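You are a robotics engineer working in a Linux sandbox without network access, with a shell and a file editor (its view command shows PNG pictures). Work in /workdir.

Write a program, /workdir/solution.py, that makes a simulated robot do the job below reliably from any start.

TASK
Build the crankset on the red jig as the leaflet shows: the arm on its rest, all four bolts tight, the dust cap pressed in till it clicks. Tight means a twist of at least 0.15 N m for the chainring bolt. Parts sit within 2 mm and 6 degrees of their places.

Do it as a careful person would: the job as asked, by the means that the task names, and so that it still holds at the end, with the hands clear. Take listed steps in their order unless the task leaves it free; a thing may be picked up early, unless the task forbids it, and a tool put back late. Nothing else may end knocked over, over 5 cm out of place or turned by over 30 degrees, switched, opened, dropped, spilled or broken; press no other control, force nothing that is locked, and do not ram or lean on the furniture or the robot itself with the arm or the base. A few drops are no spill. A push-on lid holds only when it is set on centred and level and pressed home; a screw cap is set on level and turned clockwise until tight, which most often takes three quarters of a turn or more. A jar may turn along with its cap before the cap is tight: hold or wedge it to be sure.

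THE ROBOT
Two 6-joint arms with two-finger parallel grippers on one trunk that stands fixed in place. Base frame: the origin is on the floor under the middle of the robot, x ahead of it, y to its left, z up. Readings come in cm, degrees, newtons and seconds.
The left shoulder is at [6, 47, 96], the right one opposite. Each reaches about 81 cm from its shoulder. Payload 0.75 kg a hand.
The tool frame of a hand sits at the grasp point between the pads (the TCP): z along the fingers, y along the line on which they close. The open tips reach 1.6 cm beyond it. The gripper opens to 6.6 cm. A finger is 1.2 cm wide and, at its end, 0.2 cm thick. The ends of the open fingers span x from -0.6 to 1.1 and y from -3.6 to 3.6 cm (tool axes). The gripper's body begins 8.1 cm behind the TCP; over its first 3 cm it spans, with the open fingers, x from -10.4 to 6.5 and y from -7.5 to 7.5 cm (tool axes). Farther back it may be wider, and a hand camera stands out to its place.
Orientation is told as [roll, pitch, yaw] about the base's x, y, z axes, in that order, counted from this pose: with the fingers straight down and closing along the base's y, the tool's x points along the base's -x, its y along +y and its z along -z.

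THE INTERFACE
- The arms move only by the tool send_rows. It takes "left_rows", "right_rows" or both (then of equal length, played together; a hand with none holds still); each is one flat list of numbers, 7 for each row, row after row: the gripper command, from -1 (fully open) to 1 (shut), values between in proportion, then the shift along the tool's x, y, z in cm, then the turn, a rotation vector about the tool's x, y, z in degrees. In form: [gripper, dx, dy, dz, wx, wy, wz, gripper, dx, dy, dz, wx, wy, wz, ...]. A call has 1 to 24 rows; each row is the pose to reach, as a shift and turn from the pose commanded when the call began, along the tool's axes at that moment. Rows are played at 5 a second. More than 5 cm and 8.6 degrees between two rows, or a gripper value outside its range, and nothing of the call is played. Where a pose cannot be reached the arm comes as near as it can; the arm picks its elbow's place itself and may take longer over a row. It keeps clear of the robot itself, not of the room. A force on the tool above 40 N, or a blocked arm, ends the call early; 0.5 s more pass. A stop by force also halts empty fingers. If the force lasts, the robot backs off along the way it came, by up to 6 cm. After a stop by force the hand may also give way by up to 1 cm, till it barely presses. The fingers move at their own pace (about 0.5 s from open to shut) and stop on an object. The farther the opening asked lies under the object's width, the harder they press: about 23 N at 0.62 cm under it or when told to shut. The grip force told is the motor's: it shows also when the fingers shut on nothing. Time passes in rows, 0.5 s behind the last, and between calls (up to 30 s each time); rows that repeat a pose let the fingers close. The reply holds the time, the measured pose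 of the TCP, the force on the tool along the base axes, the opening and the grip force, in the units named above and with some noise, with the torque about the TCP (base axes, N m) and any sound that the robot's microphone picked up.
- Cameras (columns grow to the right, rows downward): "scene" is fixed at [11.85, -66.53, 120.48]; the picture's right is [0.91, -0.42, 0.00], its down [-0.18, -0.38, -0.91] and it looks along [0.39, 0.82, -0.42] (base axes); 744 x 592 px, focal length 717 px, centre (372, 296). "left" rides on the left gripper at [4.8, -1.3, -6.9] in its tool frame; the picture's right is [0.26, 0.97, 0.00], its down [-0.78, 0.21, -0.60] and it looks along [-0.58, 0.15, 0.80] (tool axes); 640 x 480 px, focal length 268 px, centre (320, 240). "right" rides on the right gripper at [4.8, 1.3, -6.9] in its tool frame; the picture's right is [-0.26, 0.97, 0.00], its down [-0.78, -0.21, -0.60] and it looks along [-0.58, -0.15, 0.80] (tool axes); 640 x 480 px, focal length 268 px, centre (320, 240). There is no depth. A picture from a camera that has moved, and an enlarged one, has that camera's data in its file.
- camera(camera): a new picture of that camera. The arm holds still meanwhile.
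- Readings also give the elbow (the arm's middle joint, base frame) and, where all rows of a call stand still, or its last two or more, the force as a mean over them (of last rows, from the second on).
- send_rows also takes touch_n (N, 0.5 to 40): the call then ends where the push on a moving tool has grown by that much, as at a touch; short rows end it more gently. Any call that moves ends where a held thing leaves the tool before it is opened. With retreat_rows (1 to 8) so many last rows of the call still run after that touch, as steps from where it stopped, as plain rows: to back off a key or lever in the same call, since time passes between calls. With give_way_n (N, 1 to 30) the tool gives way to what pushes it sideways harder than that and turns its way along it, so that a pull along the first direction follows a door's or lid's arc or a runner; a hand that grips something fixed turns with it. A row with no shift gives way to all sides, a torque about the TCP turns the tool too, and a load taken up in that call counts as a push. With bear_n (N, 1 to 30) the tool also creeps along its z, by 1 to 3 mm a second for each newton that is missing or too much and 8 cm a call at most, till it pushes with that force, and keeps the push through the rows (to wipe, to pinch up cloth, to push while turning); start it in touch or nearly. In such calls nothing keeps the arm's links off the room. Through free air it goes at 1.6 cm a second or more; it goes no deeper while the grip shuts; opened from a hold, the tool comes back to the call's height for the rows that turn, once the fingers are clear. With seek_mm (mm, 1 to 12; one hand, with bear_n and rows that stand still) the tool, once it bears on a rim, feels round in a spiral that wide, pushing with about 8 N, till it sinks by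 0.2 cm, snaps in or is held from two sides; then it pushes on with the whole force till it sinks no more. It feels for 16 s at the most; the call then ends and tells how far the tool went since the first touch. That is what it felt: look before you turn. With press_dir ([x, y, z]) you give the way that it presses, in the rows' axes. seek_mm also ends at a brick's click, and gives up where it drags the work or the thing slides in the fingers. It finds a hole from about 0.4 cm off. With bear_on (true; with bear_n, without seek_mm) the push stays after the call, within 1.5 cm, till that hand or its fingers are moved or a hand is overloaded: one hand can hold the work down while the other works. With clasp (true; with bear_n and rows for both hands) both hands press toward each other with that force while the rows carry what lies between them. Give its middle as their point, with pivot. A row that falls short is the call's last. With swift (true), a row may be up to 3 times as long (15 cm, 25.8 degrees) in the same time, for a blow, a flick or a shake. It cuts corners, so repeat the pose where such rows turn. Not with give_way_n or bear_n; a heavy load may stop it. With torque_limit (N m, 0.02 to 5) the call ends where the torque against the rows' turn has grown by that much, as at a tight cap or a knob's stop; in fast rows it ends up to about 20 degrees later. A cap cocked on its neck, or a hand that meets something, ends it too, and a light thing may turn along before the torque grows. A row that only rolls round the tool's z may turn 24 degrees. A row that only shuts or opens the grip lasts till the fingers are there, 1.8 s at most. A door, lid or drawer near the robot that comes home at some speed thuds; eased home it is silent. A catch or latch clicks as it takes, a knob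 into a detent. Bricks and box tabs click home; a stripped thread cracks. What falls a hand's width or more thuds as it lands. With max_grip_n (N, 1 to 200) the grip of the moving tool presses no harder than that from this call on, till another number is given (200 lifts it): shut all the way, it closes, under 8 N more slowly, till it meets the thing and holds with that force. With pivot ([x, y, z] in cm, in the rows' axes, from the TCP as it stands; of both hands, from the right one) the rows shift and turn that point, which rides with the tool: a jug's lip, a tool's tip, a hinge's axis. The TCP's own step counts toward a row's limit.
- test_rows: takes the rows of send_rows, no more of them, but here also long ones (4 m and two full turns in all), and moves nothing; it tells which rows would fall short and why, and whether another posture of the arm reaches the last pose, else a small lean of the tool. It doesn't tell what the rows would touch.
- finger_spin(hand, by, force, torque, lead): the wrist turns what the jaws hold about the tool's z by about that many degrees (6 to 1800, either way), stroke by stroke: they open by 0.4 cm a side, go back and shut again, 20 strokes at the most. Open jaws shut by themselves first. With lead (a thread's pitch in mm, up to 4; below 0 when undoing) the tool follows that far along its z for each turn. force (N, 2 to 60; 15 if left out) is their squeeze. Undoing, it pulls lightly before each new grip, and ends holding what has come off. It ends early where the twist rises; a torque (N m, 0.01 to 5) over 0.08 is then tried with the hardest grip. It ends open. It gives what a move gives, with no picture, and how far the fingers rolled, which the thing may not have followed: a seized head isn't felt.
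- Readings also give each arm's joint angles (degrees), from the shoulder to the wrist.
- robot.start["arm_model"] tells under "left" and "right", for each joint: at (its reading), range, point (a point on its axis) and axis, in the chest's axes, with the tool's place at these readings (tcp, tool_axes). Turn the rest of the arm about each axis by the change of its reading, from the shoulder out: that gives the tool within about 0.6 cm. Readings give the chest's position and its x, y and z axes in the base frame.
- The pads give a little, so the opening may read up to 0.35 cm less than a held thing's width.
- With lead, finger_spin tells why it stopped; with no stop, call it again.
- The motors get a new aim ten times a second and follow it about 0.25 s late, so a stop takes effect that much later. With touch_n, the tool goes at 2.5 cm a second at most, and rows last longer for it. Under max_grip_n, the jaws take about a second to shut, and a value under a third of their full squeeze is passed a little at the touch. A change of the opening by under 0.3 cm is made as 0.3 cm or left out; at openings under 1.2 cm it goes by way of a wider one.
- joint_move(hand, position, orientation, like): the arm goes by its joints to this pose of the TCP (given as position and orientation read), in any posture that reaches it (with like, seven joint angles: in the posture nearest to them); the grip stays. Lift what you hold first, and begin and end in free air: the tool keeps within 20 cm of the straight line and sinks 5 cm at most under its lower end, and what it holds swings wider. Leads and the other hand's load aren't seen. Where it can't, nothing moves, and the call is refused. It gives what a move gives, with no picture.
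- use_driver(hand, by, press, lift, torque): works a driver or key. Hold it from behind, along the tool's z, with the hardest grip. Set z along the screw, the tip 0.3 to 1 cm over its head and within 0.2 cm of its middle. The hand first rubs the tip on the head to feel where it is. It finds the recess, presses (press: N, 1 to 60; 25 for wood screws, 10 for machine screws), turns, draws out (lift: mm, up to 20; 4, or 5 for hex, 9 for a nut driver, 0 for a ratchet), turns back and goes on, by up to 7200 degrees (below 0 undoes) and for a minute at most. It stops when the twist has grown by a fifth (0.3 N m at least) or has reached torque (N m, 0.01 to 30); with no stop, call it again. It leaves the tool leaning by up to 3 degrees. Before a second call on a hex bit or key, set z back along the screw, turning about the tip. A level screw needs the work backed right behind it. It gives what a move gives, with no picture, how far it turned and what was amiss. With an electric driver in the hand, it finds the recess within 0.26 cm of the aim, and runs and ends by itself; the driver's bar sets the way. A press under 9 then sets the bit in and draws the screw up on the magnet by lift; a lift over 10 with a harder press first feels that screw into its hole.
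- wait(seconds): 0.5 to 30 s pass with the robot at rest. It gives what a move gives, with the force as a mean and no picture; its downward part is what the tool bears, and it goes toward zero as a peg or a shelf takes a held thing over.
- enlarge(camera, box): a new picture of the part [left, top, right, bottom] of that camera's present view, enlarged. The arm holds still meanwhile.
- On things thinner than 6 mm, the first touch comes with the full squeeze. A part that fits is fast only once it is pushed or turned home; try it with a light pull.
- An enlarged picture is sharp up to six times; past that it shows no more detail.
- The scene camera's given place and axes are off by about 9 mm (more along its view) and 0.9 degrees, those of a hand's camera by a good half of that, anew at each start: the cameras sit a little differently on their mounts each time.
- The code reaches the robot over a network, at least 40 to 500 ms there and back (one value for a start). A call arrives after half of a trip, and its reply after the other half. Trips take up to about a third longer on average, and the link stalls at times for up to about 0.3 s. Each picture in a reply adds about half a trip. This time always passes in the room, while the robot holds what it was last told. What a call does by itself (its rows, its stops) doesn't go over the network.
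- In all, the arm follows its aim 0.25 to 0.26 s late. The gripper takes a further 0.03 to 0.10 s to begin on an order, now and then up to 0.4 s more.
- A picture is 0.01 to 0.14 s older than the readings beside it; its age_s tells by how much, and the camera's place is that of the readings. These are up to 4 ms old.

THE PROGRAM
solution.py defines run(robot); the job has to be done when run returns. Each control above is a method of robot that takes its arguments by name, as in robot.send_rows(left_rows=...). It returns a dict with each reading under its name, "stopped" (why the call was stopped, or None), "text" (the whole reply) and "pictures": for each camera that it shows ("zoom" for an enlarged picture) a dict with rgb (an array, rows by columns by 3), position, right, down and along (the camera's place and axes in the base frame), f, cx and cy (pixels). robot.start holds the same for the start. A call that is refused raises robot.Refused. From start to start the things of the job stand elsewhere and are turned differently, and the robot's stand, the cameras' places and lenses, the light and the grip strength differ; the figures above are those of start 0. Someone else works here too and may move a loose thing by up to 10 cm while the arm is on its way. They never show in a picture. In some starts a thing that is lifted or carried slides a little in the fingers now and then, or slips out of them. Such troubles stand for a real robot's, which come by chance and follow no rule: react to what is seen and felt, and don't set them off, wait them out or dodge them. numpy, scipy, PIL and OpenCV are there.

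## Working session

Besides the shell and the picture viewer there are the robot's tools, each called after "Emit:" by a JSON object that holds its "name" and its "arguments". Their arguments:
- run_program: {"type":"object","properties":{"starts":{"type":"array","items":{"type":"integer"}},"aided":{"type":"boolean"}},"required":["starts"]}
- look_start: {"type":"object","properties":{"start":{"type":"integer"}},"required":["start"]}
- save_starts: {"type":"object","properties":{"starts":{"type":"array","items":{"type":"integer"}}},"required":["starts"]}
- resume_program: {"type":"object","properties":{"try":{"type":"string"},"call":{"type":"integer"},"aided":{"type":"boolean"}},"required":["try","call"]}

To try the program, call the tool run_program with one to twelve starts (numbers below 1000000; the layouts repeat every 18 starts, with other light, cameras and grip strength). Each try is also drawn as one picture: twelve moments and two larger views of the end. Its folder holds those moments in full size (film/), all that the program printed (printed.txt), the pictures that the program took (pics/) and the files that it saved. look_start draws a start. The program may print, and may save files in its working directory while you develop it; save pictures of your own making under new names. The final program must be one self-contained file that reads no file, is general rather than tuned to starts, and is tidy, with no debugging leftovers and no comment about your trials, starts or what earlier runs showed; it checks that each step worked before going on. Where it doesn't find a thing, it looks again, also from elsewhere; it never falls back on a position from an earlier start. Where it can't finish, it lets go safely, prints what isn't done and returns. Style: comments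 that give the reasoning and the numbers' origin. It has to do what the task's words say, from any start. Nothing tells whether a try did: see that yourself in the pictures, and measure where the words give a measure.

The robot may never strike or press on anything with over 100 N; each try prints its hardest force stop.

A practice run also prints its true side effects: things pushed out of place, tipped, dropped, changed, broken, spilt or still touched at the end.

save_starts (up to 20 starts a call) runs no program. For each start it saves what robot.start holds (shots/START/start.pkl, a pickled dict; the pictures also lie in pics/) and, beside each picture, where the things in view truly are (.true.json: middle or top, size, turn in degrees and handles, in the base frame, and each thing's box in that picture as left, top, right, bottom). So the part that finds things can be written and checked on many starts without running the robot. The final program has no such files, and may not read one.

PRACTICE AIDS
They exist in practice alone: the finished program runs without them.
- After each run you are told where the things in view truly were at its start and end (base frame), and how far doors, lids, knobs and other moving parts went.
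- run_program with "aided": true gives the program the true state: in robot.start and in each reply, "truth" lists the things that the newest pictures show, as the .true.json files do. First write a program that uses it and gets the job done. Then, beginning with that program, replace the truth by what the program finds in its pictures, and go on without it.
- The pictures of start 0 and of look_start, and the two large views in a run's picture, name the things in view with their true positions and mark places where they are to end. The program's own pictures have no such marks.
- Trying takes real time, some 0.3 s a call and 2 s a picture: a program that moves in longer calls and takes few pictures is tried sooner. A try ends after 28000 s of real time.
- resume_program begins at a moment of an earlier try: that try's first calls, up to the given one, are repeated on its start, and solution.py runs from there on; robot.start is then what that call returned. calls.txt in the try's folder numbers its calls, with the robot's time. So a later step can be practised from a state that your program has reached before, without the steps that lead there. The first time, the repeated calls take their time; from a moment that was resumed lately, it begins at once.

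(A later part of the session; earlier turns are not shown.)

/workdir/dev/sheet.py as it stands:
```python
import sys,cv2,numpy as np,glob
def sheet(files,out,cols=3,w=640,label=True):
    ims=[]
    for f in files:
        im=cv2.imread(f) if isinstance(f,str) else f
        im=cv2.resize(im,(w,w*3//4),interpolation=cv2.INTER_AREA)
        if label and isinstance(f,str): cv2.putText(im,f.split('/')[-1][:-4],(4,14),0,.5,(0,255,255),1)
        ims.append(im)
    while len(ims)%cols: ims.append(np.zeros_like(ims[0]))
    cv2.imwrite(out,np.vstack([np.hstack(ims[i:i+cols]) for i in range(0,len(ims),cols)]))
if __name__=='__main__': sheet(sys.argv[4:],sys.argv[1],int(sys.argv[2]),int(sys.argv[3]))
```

```bash
cd /workdir && cat src/a_geom.py src/b_kin.py src/f_arm.py
```

```text
import cv2
import numpy as np
from scipy.optimize import least_squares
from scipy.spatial.transform import Rotation

cv2.setNumThreads(1)

# ---------------------------------------------------------------------------------------------
# Geometry.  Lengths are in cm, angles in degrees, poses are 4 x 4 matrices.
# ---------------------------------------------------------------------------------------------

inv = np.linalg.inv
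norm = np.linalg.norm
UP = np.array([0.0, 0.0, 1.0])
FINGERS_DOWN = np.diag([-1.0, 1.0, -1.0, 1.0])  # the tool at roll = pitch = yaw = 0


def shift(x=0.0, y=0.0, z=0.0):
    m = np.eye(4)
    m[:3, 3] = x, y, z
    return m


def turn(axis, angle):
    """Rotation about the x (0), y (1) or z (2) axis."""
    c, s = np.cos(np.radians(angle)), np.sin(np.radians(angle))
    i, j = (axis + 1) % 3, (axis + 2) % 3
    m = np.eye(4)
    m[i, i], m[i, j], m[j, i], m[j, j] = c, -s, s, c
    return m


def flat(x, y, z, yaw=0.0):
    """Pose of a thing that lies level."""
    return shift(x, y, z) @ turn(2, yaw)


def from_steps(v):
    """Pose(s) from [shift, rotation vector]."""
    v = np.asarray(v, float)
    m = np.tile(np.eye(4), v.shape[:-1] + (1, 1))
    m[..., :3, :3] = Rotation.from_rotvec(v[..., 3:], degrees=True).as_matrix()
    m[..., :3, 3] = v[..., :3]
    return m


def to_steps(m):
    return np.r_[m[:3, 3], Rotation.from_matrix(m[:3, :3]).as_rotvec(degrees=True)]


def apply(m, points):
    return np.asarray(points, float) @ m[:3, :3].T + m[:3, 3]


def place_of(m):
    return m[:3, 3].copy()


def yaw_of(m):
    return np.degrees(np.arctan2(m[1, 0], m[0, 0]))


def tilt_of(m):
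    return np.degrees(np.arccos(np.clip(m[2, 2], -1, 1)))


def wrap(angle, period=360.0):
    return (angle + period / 2) % period - period / 2


def polar(radius, angle, z=0.0):
    a = np.radians(angle)
    return np.stack(np.broadcast_arrays(radius * np.cos(a), radius * np.sin(a), z), -1)


def frame(x_axis, y_axis, z_axis, origin):
    """The nearest proper pose to three rounded axes."""
    u, _, v = np.linalg.svd(np.array([x_axis, y_axis, z_axis], float).T)
    m = shift(*origin)
    m[:3, :3] = u @ v
    return m


def tool_axes(heading, lean):
    """Fingers down, but leaning about their closing line so that they point toward `heading`."""
    return turn(2, heading) @ turn(1, -lean) @ FINGERS_DOWN


# ---------------------------------------------------------------------------------------------
# Kinematics.  Link lengths are those of robot.start["arm_model"].
# ---------------------------------------------------------------------------------------------

LINKS = ((2, (0, 0, 0)), (1, (6, 0, 30)), (1, (20, 0, 0)),
         (0, (10, 0, 0)), (1, (10.5, 0, 0)), (0, (9.47, 0, 0)))
UPPER_ARM, FOREARM, HAND = np.hypot(6, 30), 30.0, 19.97
KINK = np.degrees(np.arctan2(6, 30))
FLANGE_TO_TOOL = turn(1, 90)


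def forward(shoulder, q):
    """Tool pose for waist, shoulder, elbow, forearm roll, wrist pitch and wrist roll."""
    m = shift(*shoulder)
    for (axis, link), angle in zip(LINKS, q - np.array([0, 0, 90, 0, 0, 0])):
        m = m @ turn(axis, angle) @ shift(*link)
    return m @ FLANGE_TO_TOOL


def wrist_of(tool):
    return tool[:3, 3] - HAND * tool[:3, 2]


def backward(shoulder, tool):
    """The joint angles for a tool pose, elbow up."""
    w = wrist_of(tool) - shoulder
    waist = np.degrees(np.arctan2(w[1], w[0]))
    bend = np.arccos(np.clip((w @ w - UPPER_ARM ** 2 - FOREARM ** 2)
                             / (2 * UPPER_ARM * FOREARM), -1, 1))
    lift = np.degrees(np.arctan2(np.hypot(w[0], w[1]), w[2])
                      - np.arctan2(FOREARM * np.sin(bend), UPPER_ARM + FOREARM * np.cos(bend)))
    lift, elbow = lift - KINK, np.degrees(bend) + KINK
    r = ((turn(2, waist) @ turn(1, lift + elbow - 90)).T @ tool @ FLANGE_TO_TOOL.T)[:3, :3]
    wrist = np.arctan2(r[1, 0], -r[2, 0]), np.arccos(np.clip(r[0, 0], -1, 1)), \
        np.arctan2(r[0, 1], r[0, 2])
    return np.r_[waist, lift, elbow, np.degrees(wrist)]


class Model:
    """One arm's geometry: what its joint readings mean, and where its camera sits."""

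    def __init__(self, side):
        self.side = side
        self.shoulder = np.array([6.0, 47.0 if side == "left" else -47.0, 96.0])
        self.mount = nominal_mount(side)
        self.gains = np.ones(3, np.float32)
        self.width = 6.6
        self.set_offsets(np.zeros(6))

    def set_offsets(self, offsets):
        """The joints' zeros turn the hand by degrees, yet its tips are read right within mm."""
        q = np.array([0, 10, 80, 0, 90, 0.0])
        self.offsets = offsets
        self.base = self.shoulder + (forward(self.shoulder, q)
                                     - forward(self.shoulder, q + offsets))[:3, 3]

    def true_pose(self, q):
        return forward(self.base, q + self.offsets)

    def joints_for(self, tool):
        return backward(self.base, tool) - self.offsets


def nominal_mount(side):
    """Hand camera in the tool frame, as the pictures' data give it."""
    s = 1 if side == "right" else -1
    return frame((-0.256 * s, 0.967, 0), (-0.776, -0.205 * s, -0.597),
                 (-0.577, -0.153 * s, 0.802), (4.785, 1.265 * s, -6.93))


def read_pose(reply, side):
    m = shift(*reply[side + "_position"])
    m[:3, :3] = Rotation.from_euler("xyz", reply[side + "_orientation"], degrees=True).as_matrix()
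    return m @ FINGERS_DOWN


def camera_pose(picture):
    return frame(picture["right"], picture["down"], picture["along"], picture["position"])


# ---------------------------------------------------------------------------------------------
# Moving.  Each soft joint stops short of its command by an angle that depends on the way it
# last ran (friction), so commands lead the wanted angle by that much; the leads are learned.
# ---------------------------------------------------------------------------------------------

FULL_STRETCH = 60.3  # of 60.6 from shoulder to wrist
EASY_STRETCH = 58.6
PLAY = np.array([0.12, 0.88, 0.36, 0.17, 0.12, 0.17])  # half the friction band of each joint
STILL = np.array([0.02, 0.02, 0.03, 0.05, 0.04, 0.1])  # smaller steps are not worth making
TIP = np.array([0.32, 0.0, 1.6])  # midway between the fingers' ends, in the tool frame


class Arm(Model):
    def __init__(self, robot, side):
        super().__init__(side)
        self.robot = robot
        self.bias, self.opening, self.learned = np.zeros(3), 6.6, np.zeros(6)
        self.take(robot.start)
        self.aim = self.reading

    def take(self, reply):
        self.reply = reply
        self.reading = read_pose(reply, self.side)
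        self.width = reply[self.side + "_width"]
        self.q = backward(self.shoulder, shift(*self.bias) @ self.reading)

    @property
    def tool(self):
        return self.true_pose(self.q)

    def stretch(self, tool):
        return norm(wrist_of(tool) - self.base)

    def bearing(self, point):
        return np.degrees(np.arctan2(point[1] - self.base[1], point[0] - self.base[0]))

    def slack(self, q):
        """The command under which each joint rests amid its friction band: weight pulls it down."""
        reach = norm((wrist_of(forward(self.shoulder, q)) - self.shoulder)[:2])
        return q + self.learned + np.array([0, -0.027 * reach, -0.3, 0, -0.08, 0])

    def view_from(self, picture):
        """A picture's data tell the hand's pose without the readings' small steady error."""
        view = View(self, picture)
        error = forward(self.shoulder, view.q)[:3, 3] - self.reading[:3, 3] - self.bias
        self.bias = self.bias + (0.15 if self.bias.any() else 1) * error.clip(-0.1, 0.1)
        self.q = view.q
        return view

    def look(self):
        view = self.view_from(self.robot.camera(camera=self.side)["pictures"][self.side])
        self.lens = view.f, view.centre
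        return view

    def zoom(self, points, most=6.0):
        """An enlarged picture that just holds these points."""
        f, centre = self.lens
        p = apply(inv(self.tool @ self.mount), np.reshape(points, (-1, 3)))
        u = centre + f * p[:, :2] / np.maximum(p[:, 2:], 1.0)
        size = np.array([640, 480])
        half = size * np.clip((np.ptp(u, axis=0) / size).max(), 1 / most, 1) / 2
        middle = np.clip((u.min(0) + u.max(0)) / 2, half, size - half)
        box = [int(round(x)) for x in (*(middle - half), *(middle + half))]
        return self.view_from(self.robot.enlarge(camera=self.side, box=box)["pictures"]["zoom"])

    def anchor(self, tool=None):
        """Rows count from a command that is never told; an absolute move makes it known."""
        aim = forward(self.shoulder, self.slack(self.q if tool is None else self.joints_for(tool)))
        angles = Rotation.from_matrix((aim @ FINGERS_DOWN)[:3, :3]).as_euler("xyz", degrees=True)
        self.take(self.robot.joint_move(hand=self.side, position=aim[:3, 3].tolist(),
                                        orientation=angles.tolist(),
                                        like=list(self.reply[self.side + "_joint angles"])))
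        self.aim = aim

    def send(self, aims, openings=None, **options):
        """Play commanded poses, one to a row, in as few calls as there can be."""
        openings = [self.opening] * len(aims) if openings is None else openings
        for first in range(0, len(aims), 24):
            rows = [[float(np.clip(1 - opening / 3.3, -1, 1)), *to_steps(inv(self.aim) @ aim)]
                    for aim, opening in zip(aims[first:first + 24], openings[first:first + 24])]
            reply = self.robot.send_rows(**{self.side + "_rows": np.ravel(rows).tolist()}, **options)
            self.take(reply)
            self.aim, self.opening = aims[first + len(rows) - 1], openings[first + len(rows) - 1]
            if reply["stopped"]:
                self.aim = forward(self.shoulder, self.slack(self.q))
                return reply["stopped"]
        return None

    def between(self, start, end, pace):
        """Poses from start to end, `pace` cm or 2.4 times as many degrees apart at most."""
        move = end[:3, 3] - start[:3, 3]
        spin = to_steps(inv(start) @ end)[3:]
        count = max(norm(move) / pace, norm(spin) / min(7.4, 2.4 * pace))
        # The last steps are short, so that the lagging arm cuts no corner and does not overshoot.
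        times = np.arange(1, np.ceil(count) + 1) / max(np.ceil(count), 1) if count > 1 else [1.0]
        if norm(move) > 1.5 and pace > 1:
            times = np.r_[times[:-1], 1 - 0.4 / len(times), 1 - 0.12 / len(times), 1]
        poses = [shift(*(t * move)) @ start @ from_steps(np.r_[0, 0, 0, t * spin]) for t in times]
        for i, pose in enumerate(poses):
            out = wrist_of(pose) - self.base
            poses[i] = shift(*(out * min(0, FULL_STRETCH / norm(out) - 1))) @ pose
        return poses

    def route(self, targets, pace):
        poses, here = [], self.tool
        for target in targets:
            qa, qb = self.joints_for(here), self.joints_for(target)
            if abs(qa[5] - qb[5]) > 140:  # the short way round might pass the wrist's stop
                middle = self.true_pose((qa + qb) / 2)
                middle[:3, 3] = (here[:3, 3] + target[:3, 3]) / 2
                poses, here = poses + self.between(here, middle, pace), middle
            poses, here = poses + self.between(here, target, pace), target
        return poses

    def commands(self, poses):
        """Commands that lead each joint by its friction, and the way in which each ran last."""
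        aims, turning_point, way = [], self.q.copy(), np.zeros(6)
        for pose in poses:
            q = self.joints_for(pose)
            step = q - turning_point
            runs = (np.abs(step) > STILL) | (step * way > 0)
            way = np.where(runs, np.sign(step), way)
            turning_point = np.where(runs, q, turning_point)
            aims.append(forward(self.shoulder, self.slack(q) + way * PLAY))
        return aims, way

    def go(self, *targets, pace=3.4, opening=None, free=True, **options):
        """Straight lines through the targets.  In free air, what is missed is learned."""
        before, poses = self.q, self.route(targets, pace)
        aims, way = self.commands(poses)
        self.opening = self.opening if opening is None else opening
        stopped = self.send(aims, **options)
        if free and not stopped:
            wanted = self.joints_for(poses[-1])
            ran = (way != 0) & (np.abs(wanted - before) > 0.3)
            self.learned = self.learned + 0.3 * ran * np.clip(wanted - self.q, -1.5, 1.5)
            self.robot.notes.append(("go", self.side, before, wanted, self.q, way, backward(self.shoulder, self.aim), self.reply["time"]))  # DEV
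        return stopped

    def fine_step(self, target, point):
        """Joint steps that bring `point` (tool frame) and the hand's heading to the target's.

        The waist and the elbow stay put: their long levers make their steps too coarse.
        """
        def miss(q):
            tool = self.true_pose(q)
            return np.r_[apply(target, point) - apply(tool, point),
                         to_steps(target @ inv(tool))[5]]

        joints, error = [1, 3, 4, 5], miss(self.q)
        slopes = np.array([(error - miss(self.q + 0.01 * np.eye(6)[j])) / 0.01 for j in joints]).T
        step = np.zeros(6)
        step[joints] = np.linalg.solve(slopes, error)
        levers = np.zeros((4, 6))
        levers[:, joints] = np.abs(slopes)
        return error, step, levers

    def settle(self, target, point=TIP, level=0.03, height=0.06, heading=0.6, tries=7):
        """Creep up to a pose.  A joint lands within some 0.2 degrees of where it is sent, so
        it is first sent short, and then on by what is still missing."""
        if norm(apply(target, point) - apply(self.tool, point)) > 0.45:
            self.go(target, pace=1.0)
        way, lead = np.zeros(6), np.zeros(6)
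        bounds = np.array([level, level, height, heading])[:, None]
        for i in range(tries + 1):
            error, step, levers = self.fine_step(target, point)
            if i == tries or (norm(error[:2]) < level and abs(error[2]) < height
                              and abs(error[3]) < heading):
                break
            needed = np.sign(step) * ((levers * np.abs(step) / bounds).max(0) > 0.55)
            lead = np.where(needed == way, lead, needed * (PLAY - 0.13))
            step = np.abs(needed) * (0.85 * step + 0.025 * (needed == way) * needed)
            command = self.slack(self.q + step) + lead
            before = self.q
            self.send([forward(self.shoulder, command)])
            way, lead = needed, command - self.slack(self.q)
            lead = way * np.minimum(way * lead, PLAY + 0.45)
            self.robot.notes.append(("fine", self.side, before, step, self.q, way, command - self.slack(before), error))  # DEV
        return error

    def grip(self, opening, rows=1, **options):
        self.opening = opening
        return self.send([forward(self.shoulder, self.slack(self.q))] * rows, **options)

    def dip(self, depth, rows=3):
        """Sink by the shoulder alone; whatever is met stops it softly, at 0.7 N a mm beyond."""
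        step = np.degrees(depth / norm((self.tool[:3, 3] - self.base)[:2]))
        lead = np.sign(depth) * PLAY[1]
        return self.send([forward(self.shoulder, self.slack(self.q) + np.eye(6)[1] * (lead + step * t))
                          for t in np.arange(1, rows + 1) / rows])

    def above(self, target, height):
        """The pose from which a dip by `height` leads to the target."""
        step = np.degrees(height / norm((target[:3, 3] - self.base)[:2]))
        return self.true_pose(self.joints_for(target) - np.eye(6)[1] * step)

    def least_lean(self, point, heading, back=0.0, lean=0.0, stretch=EASY_STRETCH):
        """The least lean, from `lean` on, at which the fingers' ends reach `back` short of it."""
        for lean in np.arange(lean, 62):
            if self.stretch(reach_to(point, heading, lean, back)) <= stretch:
                return lean
        return None

    def viewpoint(self, point, distance, swing=0.0, lean=0.0):
        """A pose that points at `point` from a distance, turned by up to `swing` from straight."""
        for share in (1, 0.7, 0.4, 0):
            heading = self.bearing(point) + share * swing
            found = self.least_lean(point, heading, distance, lean)
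            if found is not None and (found < lean + 30 or share == 0):
                return reach_to(point, heading, found, distance)
        return self.viewpoint(point, distance + 4, 0, lean)


def reach_to(point, heading, lean, back=0.0):
    """The tool pose with the fingers' ends at `point`, or `back` short of it."""
    return shift(*point) @ tool_axes(heading, lean) @ shift(*(-TIP - back * UP))


def raised(pose, height):
    return shift(0, 0, height) @ pose
```

```bash
cd /workdir && cat src/c_vision.py src/d_shapes.py src/e_calib.py src/g_survey.py
```

```text
# ---------------------------------------------------------------------------------------------
# Seeing.  The metal parts mirror their surroundings, so they are found by their edges: a shape
# is a list of edge points with their directions, which is matched and then fitted to a picture.
# ---------------------------------------------------------------------------------------------


def arc(centre, radius, count, start=0.0, end=360.0):
    a = start + (np.arange(count) + 0.5) * (end - start) / count
    return np.c_[np.asarray(centre) + polar(radius, a), polar(np.sign(end - start), a + 90)]


def segment(a, b, count, margin=0.1):
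    a, b = np.asarray(a, float), np.asarray(b, float)
    t = np.linspace(margin, 1 - margin, count)[:, None] if count > 1 else np.array([[0.5]])
    return np.c_[a + t * (b - a), np.tile((b - a) / norm(b - a), (count, 1))]


def moved(m, edges):
    return np.c_[apply(m, edges[:, :3]), edges[:, 3:] @ m[:3, :3].T]


def prism(corners, bottom, top, eye, count, margin=0.1):
    """Top edges of an upright prism (corners counter-clockwise), and the foot where it shows."""
    edges = []
    for a, b in zip(corners, np.roll(corners, -1, 0)):
        edges.append(segment((*a[:2], top), (*b[:2], top), count, margin))
        if (eye[0] - a[0]) * (b[1] - a[1]) - (eye[1] - a[1]) * (b[0] - a[0]) > 0:
            edges.append(segment((*a[:2], bottom), (*b[:2], bottom), count, margin))
    return np.vstack(edges)


def plate(outline, bottom, top, eye):
    """Silhouette of a flat plate (material left of its outline): the foot where a wall shows."""
    wall = ((eye - outline[:, :3]) * np.cross(outline[:, 3:], UP)).sum(1) > 0
    edges = outline.copy()
    edges[:, 2] = np.where(wall, bottom, top)
    return edges


def drum(x, y, radius, bottom, top, eye, count, foot=True, sides=3):
    """Top rim of an upright cylinder, its two side lines and the near arc of its foot."""
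    edges = [arc((x, y, top), radius, count)]
    far = np.hypot(eye[0] - x, eye[1] - y)
    if far > 1.3 * radius:
        toward = np.degrees(np.arctan2(eye[1] - y, eye[0] - x))
        half = np.degrees(np.arccos(radius / far))
        for a in (toward - half, toward + half) if sides else ():
            p = polar(radius, a) + (x, y, 0)
            edges.append(segment(p + bottom * UP, p + top * UP, sides, 0.15))
        if foot:
            edges.append(arc((x, y, bottom), radius, count // 3, toward - half, toward + half))
    return np.vstack(edges)


def unhidden(edges, eye, drums):
    """Leave out the points that lie behind upright cylinders (x, y, radius, bottom, top)."""
    p, keep = edges[:, :3], np.ones(len(edges), bool)
    d = eye - p
    a = (d[:, :2] ** 2).sum(1) + 1e-9
    dz = np.where(np.abs(d[:, 2]) < 1e-9, 1e-9, d[:, 2])
    for x, y, radius, bottom, top in drums:
        o = p[:, :2] - (x, y)
        b = (o * d[:, :2]).sum(1)
        room = b * b - a * ((o * o).sum(1) - (radius - 0.01) ** 2)
        root = np.sqrt(np.maximum(room, 0))
        t0, t1 = (bottom + 0.01 - p[:, 2]) / dz, (top - 0.01 - p[:, 2]) / dz
        enter = np.maximum.reduce([(-b - root) / a, np.minimum(t0, t1), 0 * a])
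        keep &= (room <= 0) | (enter >= np.minimum((-b + root) / a, np.maximum(t0, t1)))
    return edges[keep]


def finger_faces(width):
    """Both fingers as bodies bounded by planes (outward normal, offset), in the tool frame."""
    bodies = []
    for s in (1, -1):
        normals = np.array([(0, 0, 1), (0, -s, -0.097), (0, s, 0.45), (1, 0, 0.215),
                            (-1, 0, 0.352)])
        points = np.array([(0, 0, 1.6), (0, s * width / 2, 1.6), (0, s * (width / 2 + 0.25), 1.6),
                           (0.8, 0, 1.6), (-0.15, 0, 1.6)])
        bodies.append((normals, (normals * points).sum(1)))
    return bodies


def sample(image, at, border=cv2.BORDER_REPLICATE):
    at = at.astype(np.float32)
    if at.ndim == 2:
        return sample(image, at[:, None], border)[:, 0] if len(at) else image[:0, 0]
    return np.concatenate([cv2.remap(image, at[i:i + 30000, :, 0], at[i:i + 30000, :, 1],
                                     cv2.INTER_LINEAR, borderMode=border)
                           for i in range(0, len(at), 30000)])


class View:
    """A hand camera's picture, with the arm's joint angles when it was taken."""

    def __init__(self, arm, picture):
        self.arm, self.width = arm, arm.width
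        self.rgb = np.asarray(picture["rgb"])
        self.f = picture["f"]
        self.centre = np.array([picture["cx"], picture["cy"]]) - 0.5
        self.size = np.array(self.rgb.shape[1::-1])
        self.q = backward(arm.shoulder, camera_pose(picture) @ inv(nominal_mount(arm.side)))
        # The square root evens out edges in light and in shade.
        self.image = cv2.GaussianBlur(np.sqrt(self.rgb.astype(np.float32) / 255), (0, 0), 0.8)
        self.flows = {}

    @property
    def tool(self):
        return self.arm.true_pose(self.q)

    @property
    def camera(self):
        return self.tool @ self.arm.mount

    def project(self, in_camera):
        return self.centre + self.f * in_camera[..., :2] / np.maximum(in_camera[..., 2:], 0.3)

    def pixels(self, points):
        p = np.asarray(points, float)
        return self.project(apply(inv(self.camera), p.reshape(-1, 3))).reshape(p.shape[:-1] + (2,))

    def on_level(self, pixels, z):
        """Where the rays through these pixels meet the level z."""
        c, p = self.camera, (np.asarray(pixels, float) - self.centre) / self.f
        rays = np.concatenate([p, np.ones(p.shape[:-1] + (1,))], -1) @ c[:3, :3].T
        return c[:3, 3] + rays * ((z - c[2, 3]) / np.minimum(rays[..., 2:], -1e-3))

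    def shows(self, points, margin=0.04):
        """Which of these points lie in the picture and not behind a finger."""
        u = self.pixels(points)
        seen = np.all((u > 3) & (u < self.size - 4), -1)
        p = apply(inv(self.tool), points)
        d = self.arm.mount[:3, 3] - p
        for normals, offsets in finger_faces(self.width):
            room = offsets + margin - p @ normals.T
            rate = d @ normals.T
            t = room / np.where(np.abs(rate) < 1e-9, 1e-9, rate)
            seen &= np.where(rate < 0, t, 0).max(-1).clip(0) >= np.where(rate >= 0, t, 1).min(-1)
        return seen

    def trace(self, m, edges):
        """Pixels and picture normals of edge points whose frame is m in the camera's."""
        u = self.project(apply(m, edges[:, :3]))
        d = self.project(apply(m, edges[:, :3] + 0.01 * edges[:, 3:])) - u
        d /= norm(d, axis=1)[:, None] + 1e-12
        return u, np.c_[d[:, 1], -d[:, 0]]

    def edges_of(self, shape, pose):
        edges = shape(apply(inv(pose), self.camera[:3, 3]))
        return edges[self.shows(apply(pose, edges[:, :3]))]

    def scale(self, point):
        """Pixels to the cm at that point."""
        return self.f / max(apply(inv(self.camera), point)[2], 1.0)

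    def flow(self, blur):
        """Edge direction at each pixel (as a doubled angle), the same for weak and strong edges."""
        if blur not in self.flows:
            if 0 not in self.flows:
                gx, gy = (cv2.Sobel(self.image, -1, *k, scale=1 / 8) for k in ((1, 0), (0, 1)))
                xx, xy, yy = (gx * gx).sum(2), (gx * gy).sum(2), (gy * gy).sum(2)
                grain = 6 * np.median((xx + yy)[::4, ::4]) + 4e-5
                self.flows[0] = np.dstack([xx - yy, 2 * xy]) / (xx + yy + grain)[..., None]
            if blur:
                self.flows[blur] = cv2.GaussianBlur(self.flows[0], (0, 0), blur)
        return self.flows[blur]

    def nearest_edges(self, u, n, reach, image=None):
        """The strongest step within `reach` pixels along each normal; near ones count more."""
        s = np.arange(-np.ceil(reach) - 1.5, np.ceil(reach) + 1.51, 0.5)
        v = sample(self.image if image is None else image, u[:, None] + n[:, None] * s[:, None])
        g = (v[:, 4:] - v[:, :-4]) / 2
        g = norm(g, axis=2) if g.ndim == 3 else np.maximum(g, 0)
        s, rows = s[2:-2], np.arange(len(u))
        peaks = (g[:, 1:-1] >= g[:, :-2]) & (g[:, 1:-1] >= g[:, 2:])
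        k = np.argmax(peaks * np.sqrt(g[:, 1:-1]) * np.exp(-0.5 * (s[1:-1] / reach) ** 2), 1) + 1
        a, b, c = g[rows, k - 1], g[rows, k], g[rows, k + 1]
        off = s[k] + 0.5 * np.clip(0.5 * (a - c) / np.minimum(a - 2 * b + c, -1e-9), -1, 1)
        found = u + n * off[:, None]
        along = (sample(self.flow(0), found) * doubled(n)).sum(1)
        return found, peaks[rows, k - 1] & (along > 0.35)


def doubled(n):
    return np.stack([n[..., 0] ** 2 - n[..., 1] ** 2, 2 * n[..., 0] * n[..., 1]], -1)


def likeness(view, edges, poses, blur):
    """For each of many poses, how well the picture's edges run along the shape's (-1 to 1)."""
    m = (inv(view.camera) @ poses).astype(np.float32)
    e = edges.astype(np.float32)
    p = e[:, :3] @ m[:, :3, :3].transpose(0, 2, 1) + m[:, None, :3, 3]
    t = e[:, 3:] @ m[:, :3, :3].transpose(0, 2, 1)
    d = t[..., :2] * p[..., 2:] - p[..., :2] * t[..., 2:]
    d /= np.sqrt(d[..., :1] ** 2 + d[..., 1:] ** 2) + 1e-9
    seen = sample(view.flow(blur), view.project(p), cv2.BORDER_CONSTANT)
    return -(seen * doubled(d)).sum((1, 2)) / max(len(edges), 1)


def climb(score, spread, count=500, rounds=6):
    """Cross-entropy search: draw around the best guesses so far.  score(guesses, 0..1)."""
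    rng, spread = np.random.default_rng(0), np.asarray(spread, float)
    guesses = rng.normal(size=(3 * count, len(spread))) * spread
    guesses[0] = 0
    for i in range(rounds):
        best = guesses[np.argsort(-score(guesses, i / rounds))[:30]]
        scatter = 0.4 * np.cov(best.T) + np.diag(spread ** 2) * 1e-4 + 1e-12 * np.eye(len(spread))
        noise = rng.normal(size=(count, len(spread))) @ np.linalg.cholesky(scatter).T
        guesses = np.vstack([best, best[rng.integers(30, size=count)] + noise])
    return guesses[np.argmax(score(guesses, 0.999))]


class Fit:
    """A shape's pose, the share of its edge points that were found, and those points."""

    def __init__(self, pose, share, seen, sights):
        self.pose, self.share, self.seen, self.sights = pose, share, seen, sights


def fit(views, shape, pose, spread, reaches=(4, 3, 2, 2), prior=None, image=None):
    """Draw a shape onto the nearest edges.  spread: how far it may leave `prior`, in its axes."""
    prior, weight = pose if prior is None else prior, 1 / np.asarray(spread, float) ** 2
    for reach in reaches:
        sights, total = [], 0
        for view in views:
            edges = view.edges_of(shape, pose)
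            total += len(edges)
            if len(edges):
                u, n = view.trace(inv(view.camera) @ pose, edges)
                found, ok = view.nearest_edges(u, n, reach, image)
                sights.append((view, edges[ok, :3], found[ok], n[ok]))
        near = 0
        for _ in range(4):
            h, g, near = np.diag(weight), weight * to_steps(inv(prior) @ pose), 0
            for view, points, found, n in sights:
                m = inv(view.camera) @ pose
                p = apply(m, points)
                miss = ((view.project(p) - found) * n).sum(1)
                pull = (view.f / p[:, 2:]
                        * np.c_[n, -(n * p[:, :2]).sum(1) / p[:, 2]]) @ m[:3, :3]
                j = np.c_[pull, np.radians(np.cross(points, pull))]
                # Neighbouring points err alike, so all of them count as some 30 free ones.
                sigma = max(0.5, reach / 4)
                w = min(1, 30 / max(len(miss), 1)) / (sigma ** 2 + miss ** 2)
                h, g = h + j.T @ (w[:, None] * j), g + j.T @ (w * miss)
                near += (np.abs(miss) < max(0.8, 0.012 * view.scale(pose[:3, 3]))).sum()
            pose = pose @ from_steps(-np.linalg.solve(h, g))
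    return Fit(pose, near / max(total, 1), total, sights)


def find(view, shape, guess, spread, prior_spread=None, count=500):
    """Search about a guess, then fit.  The shape is searched in all axes with a spread."""
    spread = np.asarray(spread, float)
    edges = view.edges_of(shape, guess)
    if len(edges) < 8:
        return Fit(guess, 0.0, len(edges), [])
    edges = edges[::max(1, len(edges) // 110)]
    coarse = 4 if view.scale(guess[:3, 3]) * spread[:2].max() > 12 else 2

    def score(steps, stage):
        blur = (coarse, 2, 1)[int(3 * stage)]
        return (likeness(view, edges, guess @ from_steps(steps), blur)
                - 0.002 * ((steps / spread) ** 2).sum(1))

    pose = guess @ from_steps(climb(score, spread, count))
    return fit([view], shape, pose, spread if prior_spread is None else prior_spread,
               (3, 2, 2), guess)


# ---------------------------------------------------------------------------------------------
# The things of the job, with their measured sizes.  A shape gives the edges seen from `eye`.
# ---------------------------------------------------------------------------------------------

TABLE = 74.0
HOLE_ANGLES = (45.0, 135.0, 225.0, 315.0)
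HOLES = polar(5.2, np.array(HOLE_ANGLES))  # a 104 mm bolt circle

# Jig: origin on the table amid the four posts, x toward the rest.
PLATE = np.array([(-6.18, -6.18), (18.98, -6.18), (18.98, 6.18), (-6.18, 6.18)])
PLATE_TOP, POST_TOP, POST_RADIUS = 1.16, 4.2, 1.205
POCKET_FLATS = 1.44
REST_X, REST_TOP = 14.5, 6.3
JIG_DRUMS = ([(x, y, POST_RADIUS, PLATE_TOP, POST_TOP) for x, y, _ in HOLES]
             + [(REST_X, 0, POST_RADIUS, PLATE_TOP, REST_TOP)])

# Crank board: origin on the table under its middle, x along the crank's arm, y away from us.
BOARD = np.array([(-16.0, -10.0), (16.0, -10.0), (16.0, 10.0), (-16.0, 10.0)])
BOARD_TOP = 1.7


def hexagon(flats, first_corner=0.0):
    return polar(flats / np.sqrt(3), first_corner + 60 * np.arange(6))


def finger_edges(width):
    """The three sharp outlines of each finger: its end, its back and its outer front."""
    edges = []
    for s in (1, -1):
        def point(x, out, z):
            return x, s * (width / 2 + out), z
        for a, b, count in ((point(0.78, 0, 1.6), point(-0.15, 0, 1.6), 8),
                            (point(-0.15, 0, 1.6), point(-2.3, 0.594, -4.5), 20),
                            (point(1.68, 1.97, -2.5), point(0.816, 0.244, 1.6), 20)):
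            edges.append(segment(*((b, a) if s > 0 else (a, b)), count, 0.8 / count))
    return np.vstack(edges)


def jig_shape(eye):
    edges = [prism(PLATE, 0.2, PLATE_TOP, eye, 22, 0.04), arc((REST_X, 0, REST_TOP), POST_RADIUS, 20)]
    for hole in HOLES:
        edges.append(arc(hole + POST_TOP * UP, POST_RADIUS, 30))
    return unhidden(np.vstack(edges), eye, JIG_DRUMS)


def board_shape(eye):
    return prism(BOARD, 0.25, BOARD_TOP, eye, 36, 0.03)


NUT_FLATS, FLANGE, NUT_HEIGHT, BARREL, BORE = 1.4, 0.2, 1.7, 0.472, 0.353
SPACER_RADIUS, SPACER_BORE, SPACER_HEIGHT = 0.78, 0.515, 0.4
BOLT_LENGTH, HEAD_RADIUS = 1.9, 0.622
RING_THICKNESS = 0.3


def nut_shape(eye):
    edges = [prism(hexagon(NUT_FLATS), 0, FLANGE, eye, 6, 0.15),
             drum(0, 0, BARREL, FLANGE, NUT_HEIGHT, eye, 30, sides=5),
             arc((0, 0, NUT_HEIGHT - 0.04), BORE + 0.01, 24)]
    return unhidden(np.vstack(edges), eye, [(0, 0, BARREL - 0.01, FLANGE, NUT_HEIGHT - 0.1)])


def spacer_shape(eye):
    return np.vstack([drum(0, 0, SPACER_RADIUS, 0, SPACER_HEIGHT, eye, 42, sides=0),
                      arc((0, 0, SPACER_HEIGHT), SPACER_BORE, 24)])


def post_shape(eye):
    return np.vstack([arc((0, 0, 0), POST_RADIUS, 48),
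                      prism(hexagon(POCKET_FLATS, 30), 0, 0, np.zeros(3), 6, 0.15)])


class Ring:
    """A chainring: origin in the middle of its underside, holes at 45 degrees to the axes."""

    def __init__(self, name, teeth, inner, pitch, tip):
        self.name, self.inner, self.tip = name, inner, tip
        outline = []
        for hole, a in zip(HOLES, HOLE_ANGLES):
            outline += [arc(hole, 0.545, 14, 360, 0), arc(hole, 0.93, 10, a + 105, a + 255),
                        arc((0, 0, 0), inner, 14, a + 76, a + 14)]
        for a in np.arange(teeth) * 360 / teeth:
            outline += [arc(polar(pitch, a), 0.408, 3, a + 255, a + 105),
                        arc((0, 0, 0), tip, 1, a, a + 360 / teeth)]
        self.outline = np.vstack(outline)

    def shape(self, eye):
        return plate(self.outline, 0, RING_THICKNESS, eye)


SMALL_RING = Ring("small chainring", 32, 5.5, 6.45, 6.74)
LARGE_RING = Ring("large chainring", 40, 6.8, 8.06, 8.35)


# ---------------------------------------------------------------------------------------------
# Calibration.  The hand lies some degrees from where it is read, and its camera sits loosely.
# The fingers' outlines give the camera's seat; a few views of a fixed slab give the joints' zeros.
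# ---------------------------------------------------------------------------------------------

OFFSET_SPREAD = np.array([0.15, 0.15, 0.15, 3.0, 3.0, 3.0])
MOUNT_SPREAD = np.array([0.45, 0.45, 0.45, 0.35, 0.35, 0.35])
TABLE_GREEN = np.array([0.93, 1.0, 0.915])  # of the square-rooted picture, in white light


def tints(view):
    """Red against green and green against blue, free of brightness."""
    r, g, b = cv2.split(view.image * view.arm.gains)
    total = r + g + b + 0.15
    return (r - g) / total, (g - b) / total


def balance_colours(view):
    """Take the camera's colour cast out: the greenest sixth of a view from above is the table."""
    pixels = view.image[(finger_cover(view) == 0) & (view.image.max(2) > 0.35)][::7]
    green = pixels[:, 1] ** 2 / (pixels[:, 0] ** 1.6 * pixels[:, 2] ** 0.4 + 1e-3)
    table = np.median(pixels[green > np.percentile(green, 84)], 0)
    view.arm.gains = (TABLE_GREEN * table[1] / table).astype(np.float32)


def redness(view):
    warm, yellow = tints(view)
    return np.clip(np.minimum(warm - 0.055, 0.45 * warm - yellow) * 40, -1, 1)


def woodness(view):
    warm, yellow = tints(view)
    return np.clip(np.minimum.reduce([warm - 0.005, yellow - 0.04, yellow - 0.6 * warm]) * 60, -1, 1)


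def finger_cover(view):
    """1 where a finger (with a margin) hides the room."""
    cover = np.zeros(view.rgb.shape[:2], np.uint8)
    for s in (1, -1):
        corners = [(x, s * (view.width / 2 + out), z) for z, xs, outs in
                   ((1.7, (-0.25, 0.9), (-0.08, 0.35)), (-4.5, (-2.5, 2.3), (0.45, 3.4)))
                   for x in xs for out in outs]
        u = view.project(apply(inv(view.arm.mount), corners)).clip(-20000, 20000)
        cv2.fillConvexPoly(cover, cv2.convexHull(u.astype(np.int32)), 1)
    return cover


def seat_camera(view):
    """Set the camera's place on the hand from the black fingers' outlines; give their edge points."""
    light = view.image.max(2)
    dark = np.clip((np.percentile(light, 15) * 1.55 - light) * 15, -1, 1).astype(np.float32)
    maps = [cv2.GaussianBlur(dark, (0, 0), blur) for blur in (10, 5, 2)]
    edges, nominal = finger_edges(view.width), inv(nominal_mount(view.arm.side))
    _, n = view.trace(nominal, edges)

    def score(steps, stage):
        m, k = nominal @ from_steps(steps), int(3 * stage)
        u = view.project(edges[:, :3] @ m[:, :3, :3].transpose(0, 2, 1) + m[:, None, :3, 3])
        gap = n * (10, 6, 3)[k]
        return (sample(maps[k], u - gap) - sample(maps[k], u + gap)).mean(1)

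    steps = climb(score, (0.45, 0.45, 0.45, 0.2, 0.2, 0.2), 600, 7)
    for reach in (6, 4, 2, 2):
        u, n = view.trace(nominal @ from_steps(steps), edges)
        found, ok = view.nearest_edges(u, n, reach, light)

        def misses(s):
            u = view.project(apply(nominal @ from_steps(s), edges[ok, :3]))
            return np.r_[((u - found[ok]) * n[ok]).sum(1) / max(0.4, reach / 5), s / MOUNT_SPREAD]

        steps = least_squares(misses, steps, loss="cauchy").x
    view.arm.mount = inv(nominal @ from_steps(steps))
    return view, edges[ok, :3], found[ok], n[ok]


def slab_guess(view, colour, corners, top):
    """Rough pose of a slab from the largest patch of its colour; its long side runs along y."""
    patch = ((colour(view) > 0) & (finger_cover(view) == 0)).astype(np.uint8)
    patch = cv2.morphologyEx(patch, cv2.MORPH_OPEN, np.ones((7, 7), np.uint8))
    count, labels, stats, _ = cv2.connectedComponentsWithStats(patch)
    best = None
    for i in np.flatnonzero(stats[1:, cv2.CC_STAT_AREA] > 500) + 1:
        points = view.on_level(np.argwhere(labels == i)[::5, ::-1], TABLE + top)
        points = points[norm(points - view.camera[:3, 3], axis=1) < 60]
        if len(points) > 100 and (best is None or len(points) > len(best)):
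            best = points
    if best is None:
        return None
    middle = np.percentile(best, (2, 98), 0).mean(0)
    return flat(middle[0], middle[1], TABLE, -90) @ shift(-corners[:, 0].mean())


def find_slab(view, colour, shape, corners, top, guess, spread, sway):
    """Match a slab's colour along its rim, then fit its edges.  The camera may sway by `sway`."""
    inside = (colour(view) * (1 - finger_cover(view))).astype(np.float32)
    maps = [cv2.GaussianBlur(inside, (0, 0), blur) for blur in (7, 3, 1.5)]
    rim = prism(corners, top, top, corners.mean(0), 14, 0.03)
    outward = np.cross(rim[:, 3:], UP)
    wrist = shift(*wrist_of(view.tool))
    spreads = np.array([spread, spread, 0.1 + 0.1 * sway, 1.5 * spread, sway, sway, sway])

    def poses(s):
        zero = np.zeros((len(s), 3))
        return (wrist @ from_steps(np.c_[zero, s[:, 4:]]) @ inv(wrist) @ guess
                @ from_steps(np.c_[s[:, :3], zero[:, :2], s[:, 3]]))

    def score(s, stage):
        k, m = int(3 * stage), inv(view.camera) @ poses(s)
        gap = outward * (1.2, 0.7, 0.4)[k]
        points = np.vstack([rim[:, :3] - gap, rim[:, :3] + gap, rim[:, :3] + gap - top * UP])
        u = view.project(points @ m[:, :3, :3].transpose(0, 2, 1) + m[:, None, :3, 3])
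        v = sample(maps[k], u, cv2.BORDER_CONSTANT).reshape(len(s), 3, -1)
        return (v[:, 0] - np.minimum(v[:, 1], v[:, 2])).mean(1) - 0.004 * ((s / spreads) ** 2).sum(1)

    pose = poses(climb(score, spreads, 700, 9)[None])[0]
    loose = np.array([0.3, 0.3, 0.3, 0.8, 0.8, 0.8]) * min(1, 0.3 + sway)
    return find(view, shape, pose, loose, 4 * loose, 700)


def calibrate(arm, fingers, fits, pose):
    """Joint zeros, camera seat and the slab's level pose that explain all the edge points."""
    nominal = nominal_mount(arm.side)
    start = np.r_[arm.offsets, to_steps(inv(nominal) @ arm.mount), pose[:3, 3], yaw_of(pose)]

    def misses(x, sigma):
        mount, slab = nominal @ from_steps(x[6:12]), flat(*x[12:])
        arm.set_offsets(x[:6])
        view, points, found, n = fingers
        out = [((view.project(apply(inv(mount), points)) - found) * n).sum(1) / 0.5]
        for view, points, found, n in (f.sights[0] for f in fits):
            m = inv(view.tool @ mount) @ slab
            out.append(((view.project(apply(m, points)) - found) * n).sum(1) / sigma)
        # The robust loss must not discount the priors, so each is given in many small shares.
        priors = np.r_[x[:6] / OFFSET_SPREAD, x[6:12] / MOUNT_SPREAD, (x[14] - TABLE) / 0.3]
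        return np.concatenate(out + [np.tile(priors / 3, 40)])

    for sigma in (20, 3, 0.7):
        start = least_squares(misses, start, loss="cauchy", args=(sigma,), max_nfev=25).x
    arm.mount = nominal @ from_steps(start[6:12])
    left = misses(start, 1.0)[len(fingers[1]):]
    parts = np.split(left, np.cumsum([len(f.sights[0][1]) for f in fits]))[:-1]
    return flat(*start[12:]), [float(np.median(np.abs(p))) for p in parts]


def learn_arm(arm, colour, shape, corners, top, sights):
    """Calibrate an arm on a slab and give the slab's pose.  sights: (point, distance, swing, lean)."""
    view = arm.view_from(arm.robot.start["pictures"][arm.side])
    arm.lens = view.f, view.centre
    fingers = seat_camera(view)
    balance_colours(view)
    arm.anchor()
    pose = slab_guess(view, colour, corners, top)
    fits = [find_slab(view, colour, shape, corners, top, pose, 4, 2.5)]
    pose, _ = calibrate(arm, fingers, fits, pose)
    for i, (point, distance, swing, lean) in enumerate(sights):
        arm.go(arm.viewpoint(apply(pose, point), distance, swing, lean))
        view = arm.look()
        fits.append(find_slab(view, colour, shape, corners, top, pose, *((1.5, 1.0) if i == 0 else (0.5, 0.4))))
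        pose, misses = calibrate(arm, fingers, fits, pose)
    print(arm.side, arm.offsets, pose[:3, 3], round(yaw_of(pose), 1), np.array(misses), np.array([f.share for f in fits]))  # DEV
    return pose


JIG_SIGHTS = (((5, 0, 1), 16, 0, 8), ((1, 0, 4), 7, 45, 0), ((1, 0, 4), 7, -45, 0), ((0, 0, 4), 6, 0, 25))
BOARD_SIGHTS = (((0, 0, 2), 22, -25, 10), ((-9, -3, 2), 12, 20, 0), ((6, -5, 2), 14, -45, 0), ((-4, -4, 2), 13, -20, 28))
```

```bash
cd /workdir && cat dev/off.py dev/log.py dev/e4.py dev/e5.py dev/mk.sh
```

```text
"""offline harness: loads the modules of src/ and logged pictures"""
import pickle,glob,sys,time,os
for _f in sorted(glob.glob('/workdir/src/[a-y]_*.py')): exec(compile(open(_f).read(),_f,'exec'))
np.set_printoptions(precision=2,suppress=True,linewidth=170)
sys.path.insert(0,'/workdir/dev')
from sheet import sheet
OArm=Model
def loadrun(d):
    arms={s:OArm(s) for s in('left','right')}; V=[]
    for i,(n,k,r) in enumerate(pickle.load(open(d+'/log.pkl','rb'))):
        if 'left_position' in r:
            for s in arms: arms[s].width=r[s+'_width']
        for c,p in r['pictures'].items():
            c2=k.get('camera',c)
            if c2=='scene': continue
            v=View(arms[c2],p); v.zoom=c=='zoom'; v.truth=r.get('truth'); v.call=i; V.append(v)
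    return arms,V
def canvas(v,k=1,gamma=1.):
    im=np.ascontiguousarray(v.rgb[...,::-1])
    if gamma!=1: im=(255*(im/255.)**gamma).astype('u1')
    return cv2.resize(im,None,fx=k,fy=k,interpolation=cv2.INTER_CUBIC) if k!=1 else im.copy()
def dots(im,u,k=1,col=(0,255,255),r=12):
    for a in u:
        if np.abs(a).max()<3000: cv2.circle(im,(int(((a[0]+.5)*k-.5)*16),int(((a[1]+.5)*k-.5)*16)),r,col,-1,cv2.LINE_AA,4)
    return im
def draw(v,shape,pose,k=1,im=None,col=(0,255,255),gamma=1.,txt=None):
    if im is None: im=canvas(v,k,gamma)
    e=v.edges_of(shape,pose); dots(im,v.pixels(apply(pose,e[:,:3])),k,col,16)
    if txt: cv2.putText(im,txt,(5,25),0,.8,(255,255,0),2)
    return im
def top(v,pose,x0,x1,y0,y1,z,s,grid=1):
    X,Y=np.meshgrid(np.arange(x0,x1,1/s),np.arange(y1,y0,-1/s))
    im=sample(canvas(v,1,.7),v.pixels(apply(pose,np.stack([X,Y,0*X+z],-1))),cv2.BORDER_CONSTANT)
    if grid:
        for x in np.arange(np.ceil(x0),x1,grid):
            for y in np.arange(np.ceil(y0),y1,grid): cv2.circle(im,(int(round((x-x0)*s)),int(round((y1-y)*s))),2 if x==0 or y==0 else 1,(255,255,0),-1)
    return im
def fitdims(items,make,dims,keys,rounds=(5,4,3,2,2,2,2),verbose=True):
    """items: [views, pose, spread]; joint GN over poses and dims (make(dims)->shape with fixed point count apart from hiding)"""
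    for reach in rounds:
        H=np.eye(len(keys))/.3**2; G=np.zeros(len(keys)); K=[]
        for it in items:
            views,pose,spread=it[:3]
            if len(it)<4: it.append(pose)
            rows=[]
            for v in views:
                eye=apply(inv(pose),v.camera[:3,3]); E=make(dims,eye,False); vis=make(dims,eye,True)
                ok=np.isin(E.view([('',float)]*6)[:,0],vis.view([('',float)]*6)[:,0])&v.shows(apply(pose,E[:,:3]))
                m=inv(v.camera)@pose; u,n=v.trace(m,E); q,o=v.nearest_edges(u,n,reach); ok&=o
                f=lambda m,E:((v.project(apply(m,E[ok,:3]))-q[ok])*n[ok]).sum(1)
                r=f(m,E); w=1/np.sqrt(max(.5,reach/4)**2+r**2)*min(1,(60/max(1,len(r)))**.5)
                Jp=[(f(m@from_steps(np.eye(6)[i]*1e-3),E)-r)/1e-3 for i in range(6)]; Js=[]
                for k in keys:
                    E2=make({**dims,k:dims[k]+1e-4},eye,False); Js.append((f(m,E2)-r)/1e-4 if len(E2)==len(E) else 0*r)
                rows.append(np.c_[np.array(Jp).T,np.array(Js).T,r]*w[:,None])
            rows.append(np.c_[np.diag(1/np.array(spread)),np.zeros((6,len(keys))),to_steps(inv(it[3])@pose)/spread])
            B=np.vstack(rows); k=np.linalg.lstsq(B[:,:6],B[:,6:],rcond=None)[0]; Z=B[:,6:]-B[:,:6]@k
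            H+=Z[:,:-1].T@Z[:,:-1]; G+=Z[:,:-1].T@Z[:,-1]; K.append(k)
        d=-np.linalg.solve(H,G)
        for k,x in zip(keys,d): dims[k]+=x
        for it,k in zip(items,K): it[1]=it[1]@from_steps(-k@np.r_[d,1])
    if verbose: print({k:'%.3f(%.3f)'%(dims[k],s) for k,s in zip(keys,np.sqrt(np.diag(inv(H))))})
    return dims
def survey(k):
    arms,V=loadrun(f'/workdir/runs/004_start{k}'); C=pickle.load(open('/workdir/dev/cal4.pkl','rb')); P={}
    for s,a in arms.items(): o,a.mount,a.gains,P[s]=C[k,s]; a.set_offsets(o)
    return arms,V,P['left'],P['right']
def truth(v,name): return [t for t in v.truth if t['name']==name]
COL=dict(k=(0,0,0),r=(0,0,255),g=(0,160,0),b=(255,0,0),m=(255,0,255),c=(200,200,0),y=(0,180,220))
def plot(series,xl,yl,w=260,h=240,step=None,title='',line=False):
    im=np.full((h,w,3),255,'u1'); f=lambda x,y:(int((x-xl[0])/(xl[1]-xl[0])*w),int((yl[1]-y)/(yl[1]-yl[0])*h))
    step=step or (yl[1]-yl[0])/8
    for y in np.arange(np.ceil(yl[0]/step)*step,yl[1],step):
        cv2.line(im,f(xl[0],y),f(xl[1],y),(120,)*3 if abs(y)<1e-9 else (220,)*3); cv2.putText(im,'%g'%round(y,3),f(xl[0],y),0,.33,(0,0,0))
    cv2.line(im,f(0,yl[0]),f(0,yl[1]),(120,)*3); cv2.rectangle(im,(0,0),(w-1,h-1),(0,0,0)); cv2.putText(im,title,(40,12),0,.4,(0,0,0))
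    for X,Y,c in series:
        P=[f(x,np.clip(y,*yl)) for x,y in zip(X,Y)]
        for p in P: cv2.circle(im,p,2,COL[c],-1)
        if line: cv2.polylines(im,[np.array(P)],False,COL[c])
    return im

import pickle, time
np.set_printoptions(precision=2,suppress=True,linewidth=170)
class Log:
    def __init__(s,robot):
        s.r=robot; s.log=[('start',{}, dict(robot.start))]; s.start=robot.start; s.Refused=robot.Refused; s.last=robot.start; s.notes=[]; s.truth=robot.start.get('truth')
    def __getattr__(s,n):
        f=getattr(s.r,n)
        def g(**k):
            r=f(**k); s.log.append((n,k,r))
            if 'left_position' in r: s.last=r
            if r.get('truth'): s.truth=r['truth']
            return r
        return g
    def things(s,name): return [t for t in s.truth if t['name']==name]
    def save(s):
        pickle.dump(s.log,open('log.pkl','wb')); pickle.dump(s.notes,open('notes.pkl','wb'))
def canvas(v,gamma=.7):
    return (255*(np.ascontiguousarray(v.rgb[...,::-1])/255.)**gamma).astype('u1')
_N=[0]
def show(name,v,*items):
    im=canvas(v)
    for (shape,pose),col in zip(items,((0,255,255),(255,255,0),(255,0,255),(0,255,0),(0,0,255))*3):
        e=v.edges_of(shape,pose)
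        for a in v.pixels(apply(pose,e[:,:3])): cv2.circle(im,(int(a[0]*16),int(a[1]*16)),18,col,-1,cv2.LINE_AA,4)
    _N[0]+=1; cv2.imwrite('v%03d_%s.jpg'%(_N[0],name),im)
def ball(p,r): return np.asarray(p)+r*np.vstack([np.eye(3),-np.eye(3)])
def run(robot):
    robot=Log(robot)
    try:
        L=Arm(robot,'left'); nuts=robot.things('sleeve nut')
        J=learn_arm(L,redness,jig_shape,PLATE,PLATE_TOP,JIG_SIGHTS)
        t=min([t for t in nuts if t['tilt']<5],key=lambda t:norm(np.array(t['centre'])-L.base))
        N=flat(*t['centre'][:2],t['foot_top_z'][0]+J[2,3]-74,0)
        post=J@shift(*HOLES[3]+POST_TOP*UP); hp=L.bearing(post[:3,3])
        L.go(raised(L.tool,4),L.viewpoint(N[:3,3]+UP,5)); v=L.zoom(ball(N[:3,3]+UP,1.9))
        f=find(v,nut_shape,N,[.3,.3,.03,.1,.1,20],count=1500); N=f.pose; show('nut',v,(nut_shape,N)); print('nut',t['centre'],N[:3,3],f.share)
        g=apply(N,(0,0,.65)); h=L.bearing(g); h+=wrap(hp-(yaw_of(post)+30)+yaw_of(N)-h,60)
        lean=max(L.least_lean(g,h),L.least_lean(post[:3,3]+UP,hp,stretch=58.2)); print('lean',lean)
        G=reach_to(g,h,lean); L.go(raised(G,2.5),raised(G,.2),opening=2.6,pace=2); print('settle',L.settle(G,level=.06,height=.08))
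        L.grip(0); H=inv(L.tool)@N; print('width',L.width,L.reply['left_grip_force'],H[:3,3])
        want=post@turn(2,30); want=want@turn(2,yaw_of(N)+hp-h-yaw_of(want)-wrap(yaw_of(N)+hp-h-yaw_of(want),60))
        L.go(raised(L.tool,9),raised(want@inv(H),4),raised(want@inv(H),1.3))
        rng=np.random.default_rng(0)
        for i in range(10):
            v=L.zoom(np.vstack([ball(post[:3,3],1.4),ball(apply(L.tool@H,(0,0,.9)),1)]))
            fn=find(v,nut_shape,v.tool@H,[.08,.08,.05,1.5,1.5,3]); fp=find(v,post_shape,post,[.06,.06,.03,.1,.1,.3])
            dH=to_steps(inv(v.tool@H)@fn.pose); H=inv(v.tool)@fn.pose; show('hover',v,(nut_shape,fn.pose),(post_shape,fp.pose))
            W=shift(*(fp.pose[:3,3]-post[:3,3]))@want
            off=polar((0,0,0,0,.06,.06,.12,.12,.2,.2)[i],rng.uniform(0,360))
            T=shift(*off)@W@inv(H); t0=L.reply['time']
            L.go(raised(T,.5),pace=.5); e=L.settle(L.above(T,.25),H[:3,3],level=.02,height=.1,tries=9); t1=L.reply['time']
            L.dip(.75); rel=to_steps(inv(W)@L.tool@H)
            print(i,'sh %.2f %.2f'%(fn.share,fp.share),'dH',dH,'dp',fp.pose[:3,3]-post[:3,3],'\n   e',e,'%.1fs'%(t1-t0),'off',round(norm(off),2),'rel',rel)
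            if rel[2]>-.12:
                d=inv(L.aim)[:3,:3]@-UP; r=robot.send_rows(left_rows=[1,0,0,0,0,0,0]*2,bear_n=6,seek_mm=3,press_dir=d.tolist()); L.take(r)
                print('   seek',r['stopped'],to_steps(inv(W)@L.tool@H),r['time']-t1, r['text'].split('chest axes')[1].split('\n',1)[1:], r['text'].split('time:')[0])
                L.aim=forward(L.shoulder,L.slack(L.q)); L.go(raised(L.tool,1.3),free=False,pace=.5); L.anchor()
            if i<9: L.go(raised(want@inv(H),1.3),pace=.5)
        L.go(raised(want@inv(H),0),pace=.5); L.dip(.6); L.grip(2.4); L.go(raised(L.tool,3)); v=L.zoom(ball(post[:3,3]+.5*UP,1.5)); show('end',v)
    finally: robot.save()
def run(robot):
    robot=Log(robot)
    try:
        L=Arm(robot,'left'); L.anchor()
        q0=np.array([-30,52,45,0,70,0.]); P=forward(L.shoulder,q0); L.go(raised(P,5),P); L.learned*=0; c0=L.slack(q0); E=np.eye(6)
        def cmd(tag,*cs):
            L.send([forward(L.shoulder,c0+c) for c in cs]); robot.notes.append(('x',tag,cs[-1],L.q-q0,np.array(L.reply['left_joint angles'])[[0,1,3,4,5,6]],L.reply['left_contact_force']))
        for i in range(3): cmd('rest',0*q0)
        for i in range(8): cmd('sq',E[1]*.6*(-1)**i)
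        for i in range(8): cmd('sq2',E[1]*1.2*(-1)**i)
        for j,s in((4,.06),(2,.15),(3,.06)):
            for k in [*range(1,9),*range(7,-9,-1),0]: cmd('st%d'%j,E[j]*s*k)
        for i in range(8):
            d=np.array([2,-3,-3,2,3,2.]); cmd('away',d*.5,d); cmd('rep',*[d*t for t in np.linspace(.8,0,5)])
    finally: robot.save()
#!/bin/bash
cd /workdir; cat src/[a-y]_*.py dev/log.py "$@" > solution.py; python3 -m py_compile solution.py
```

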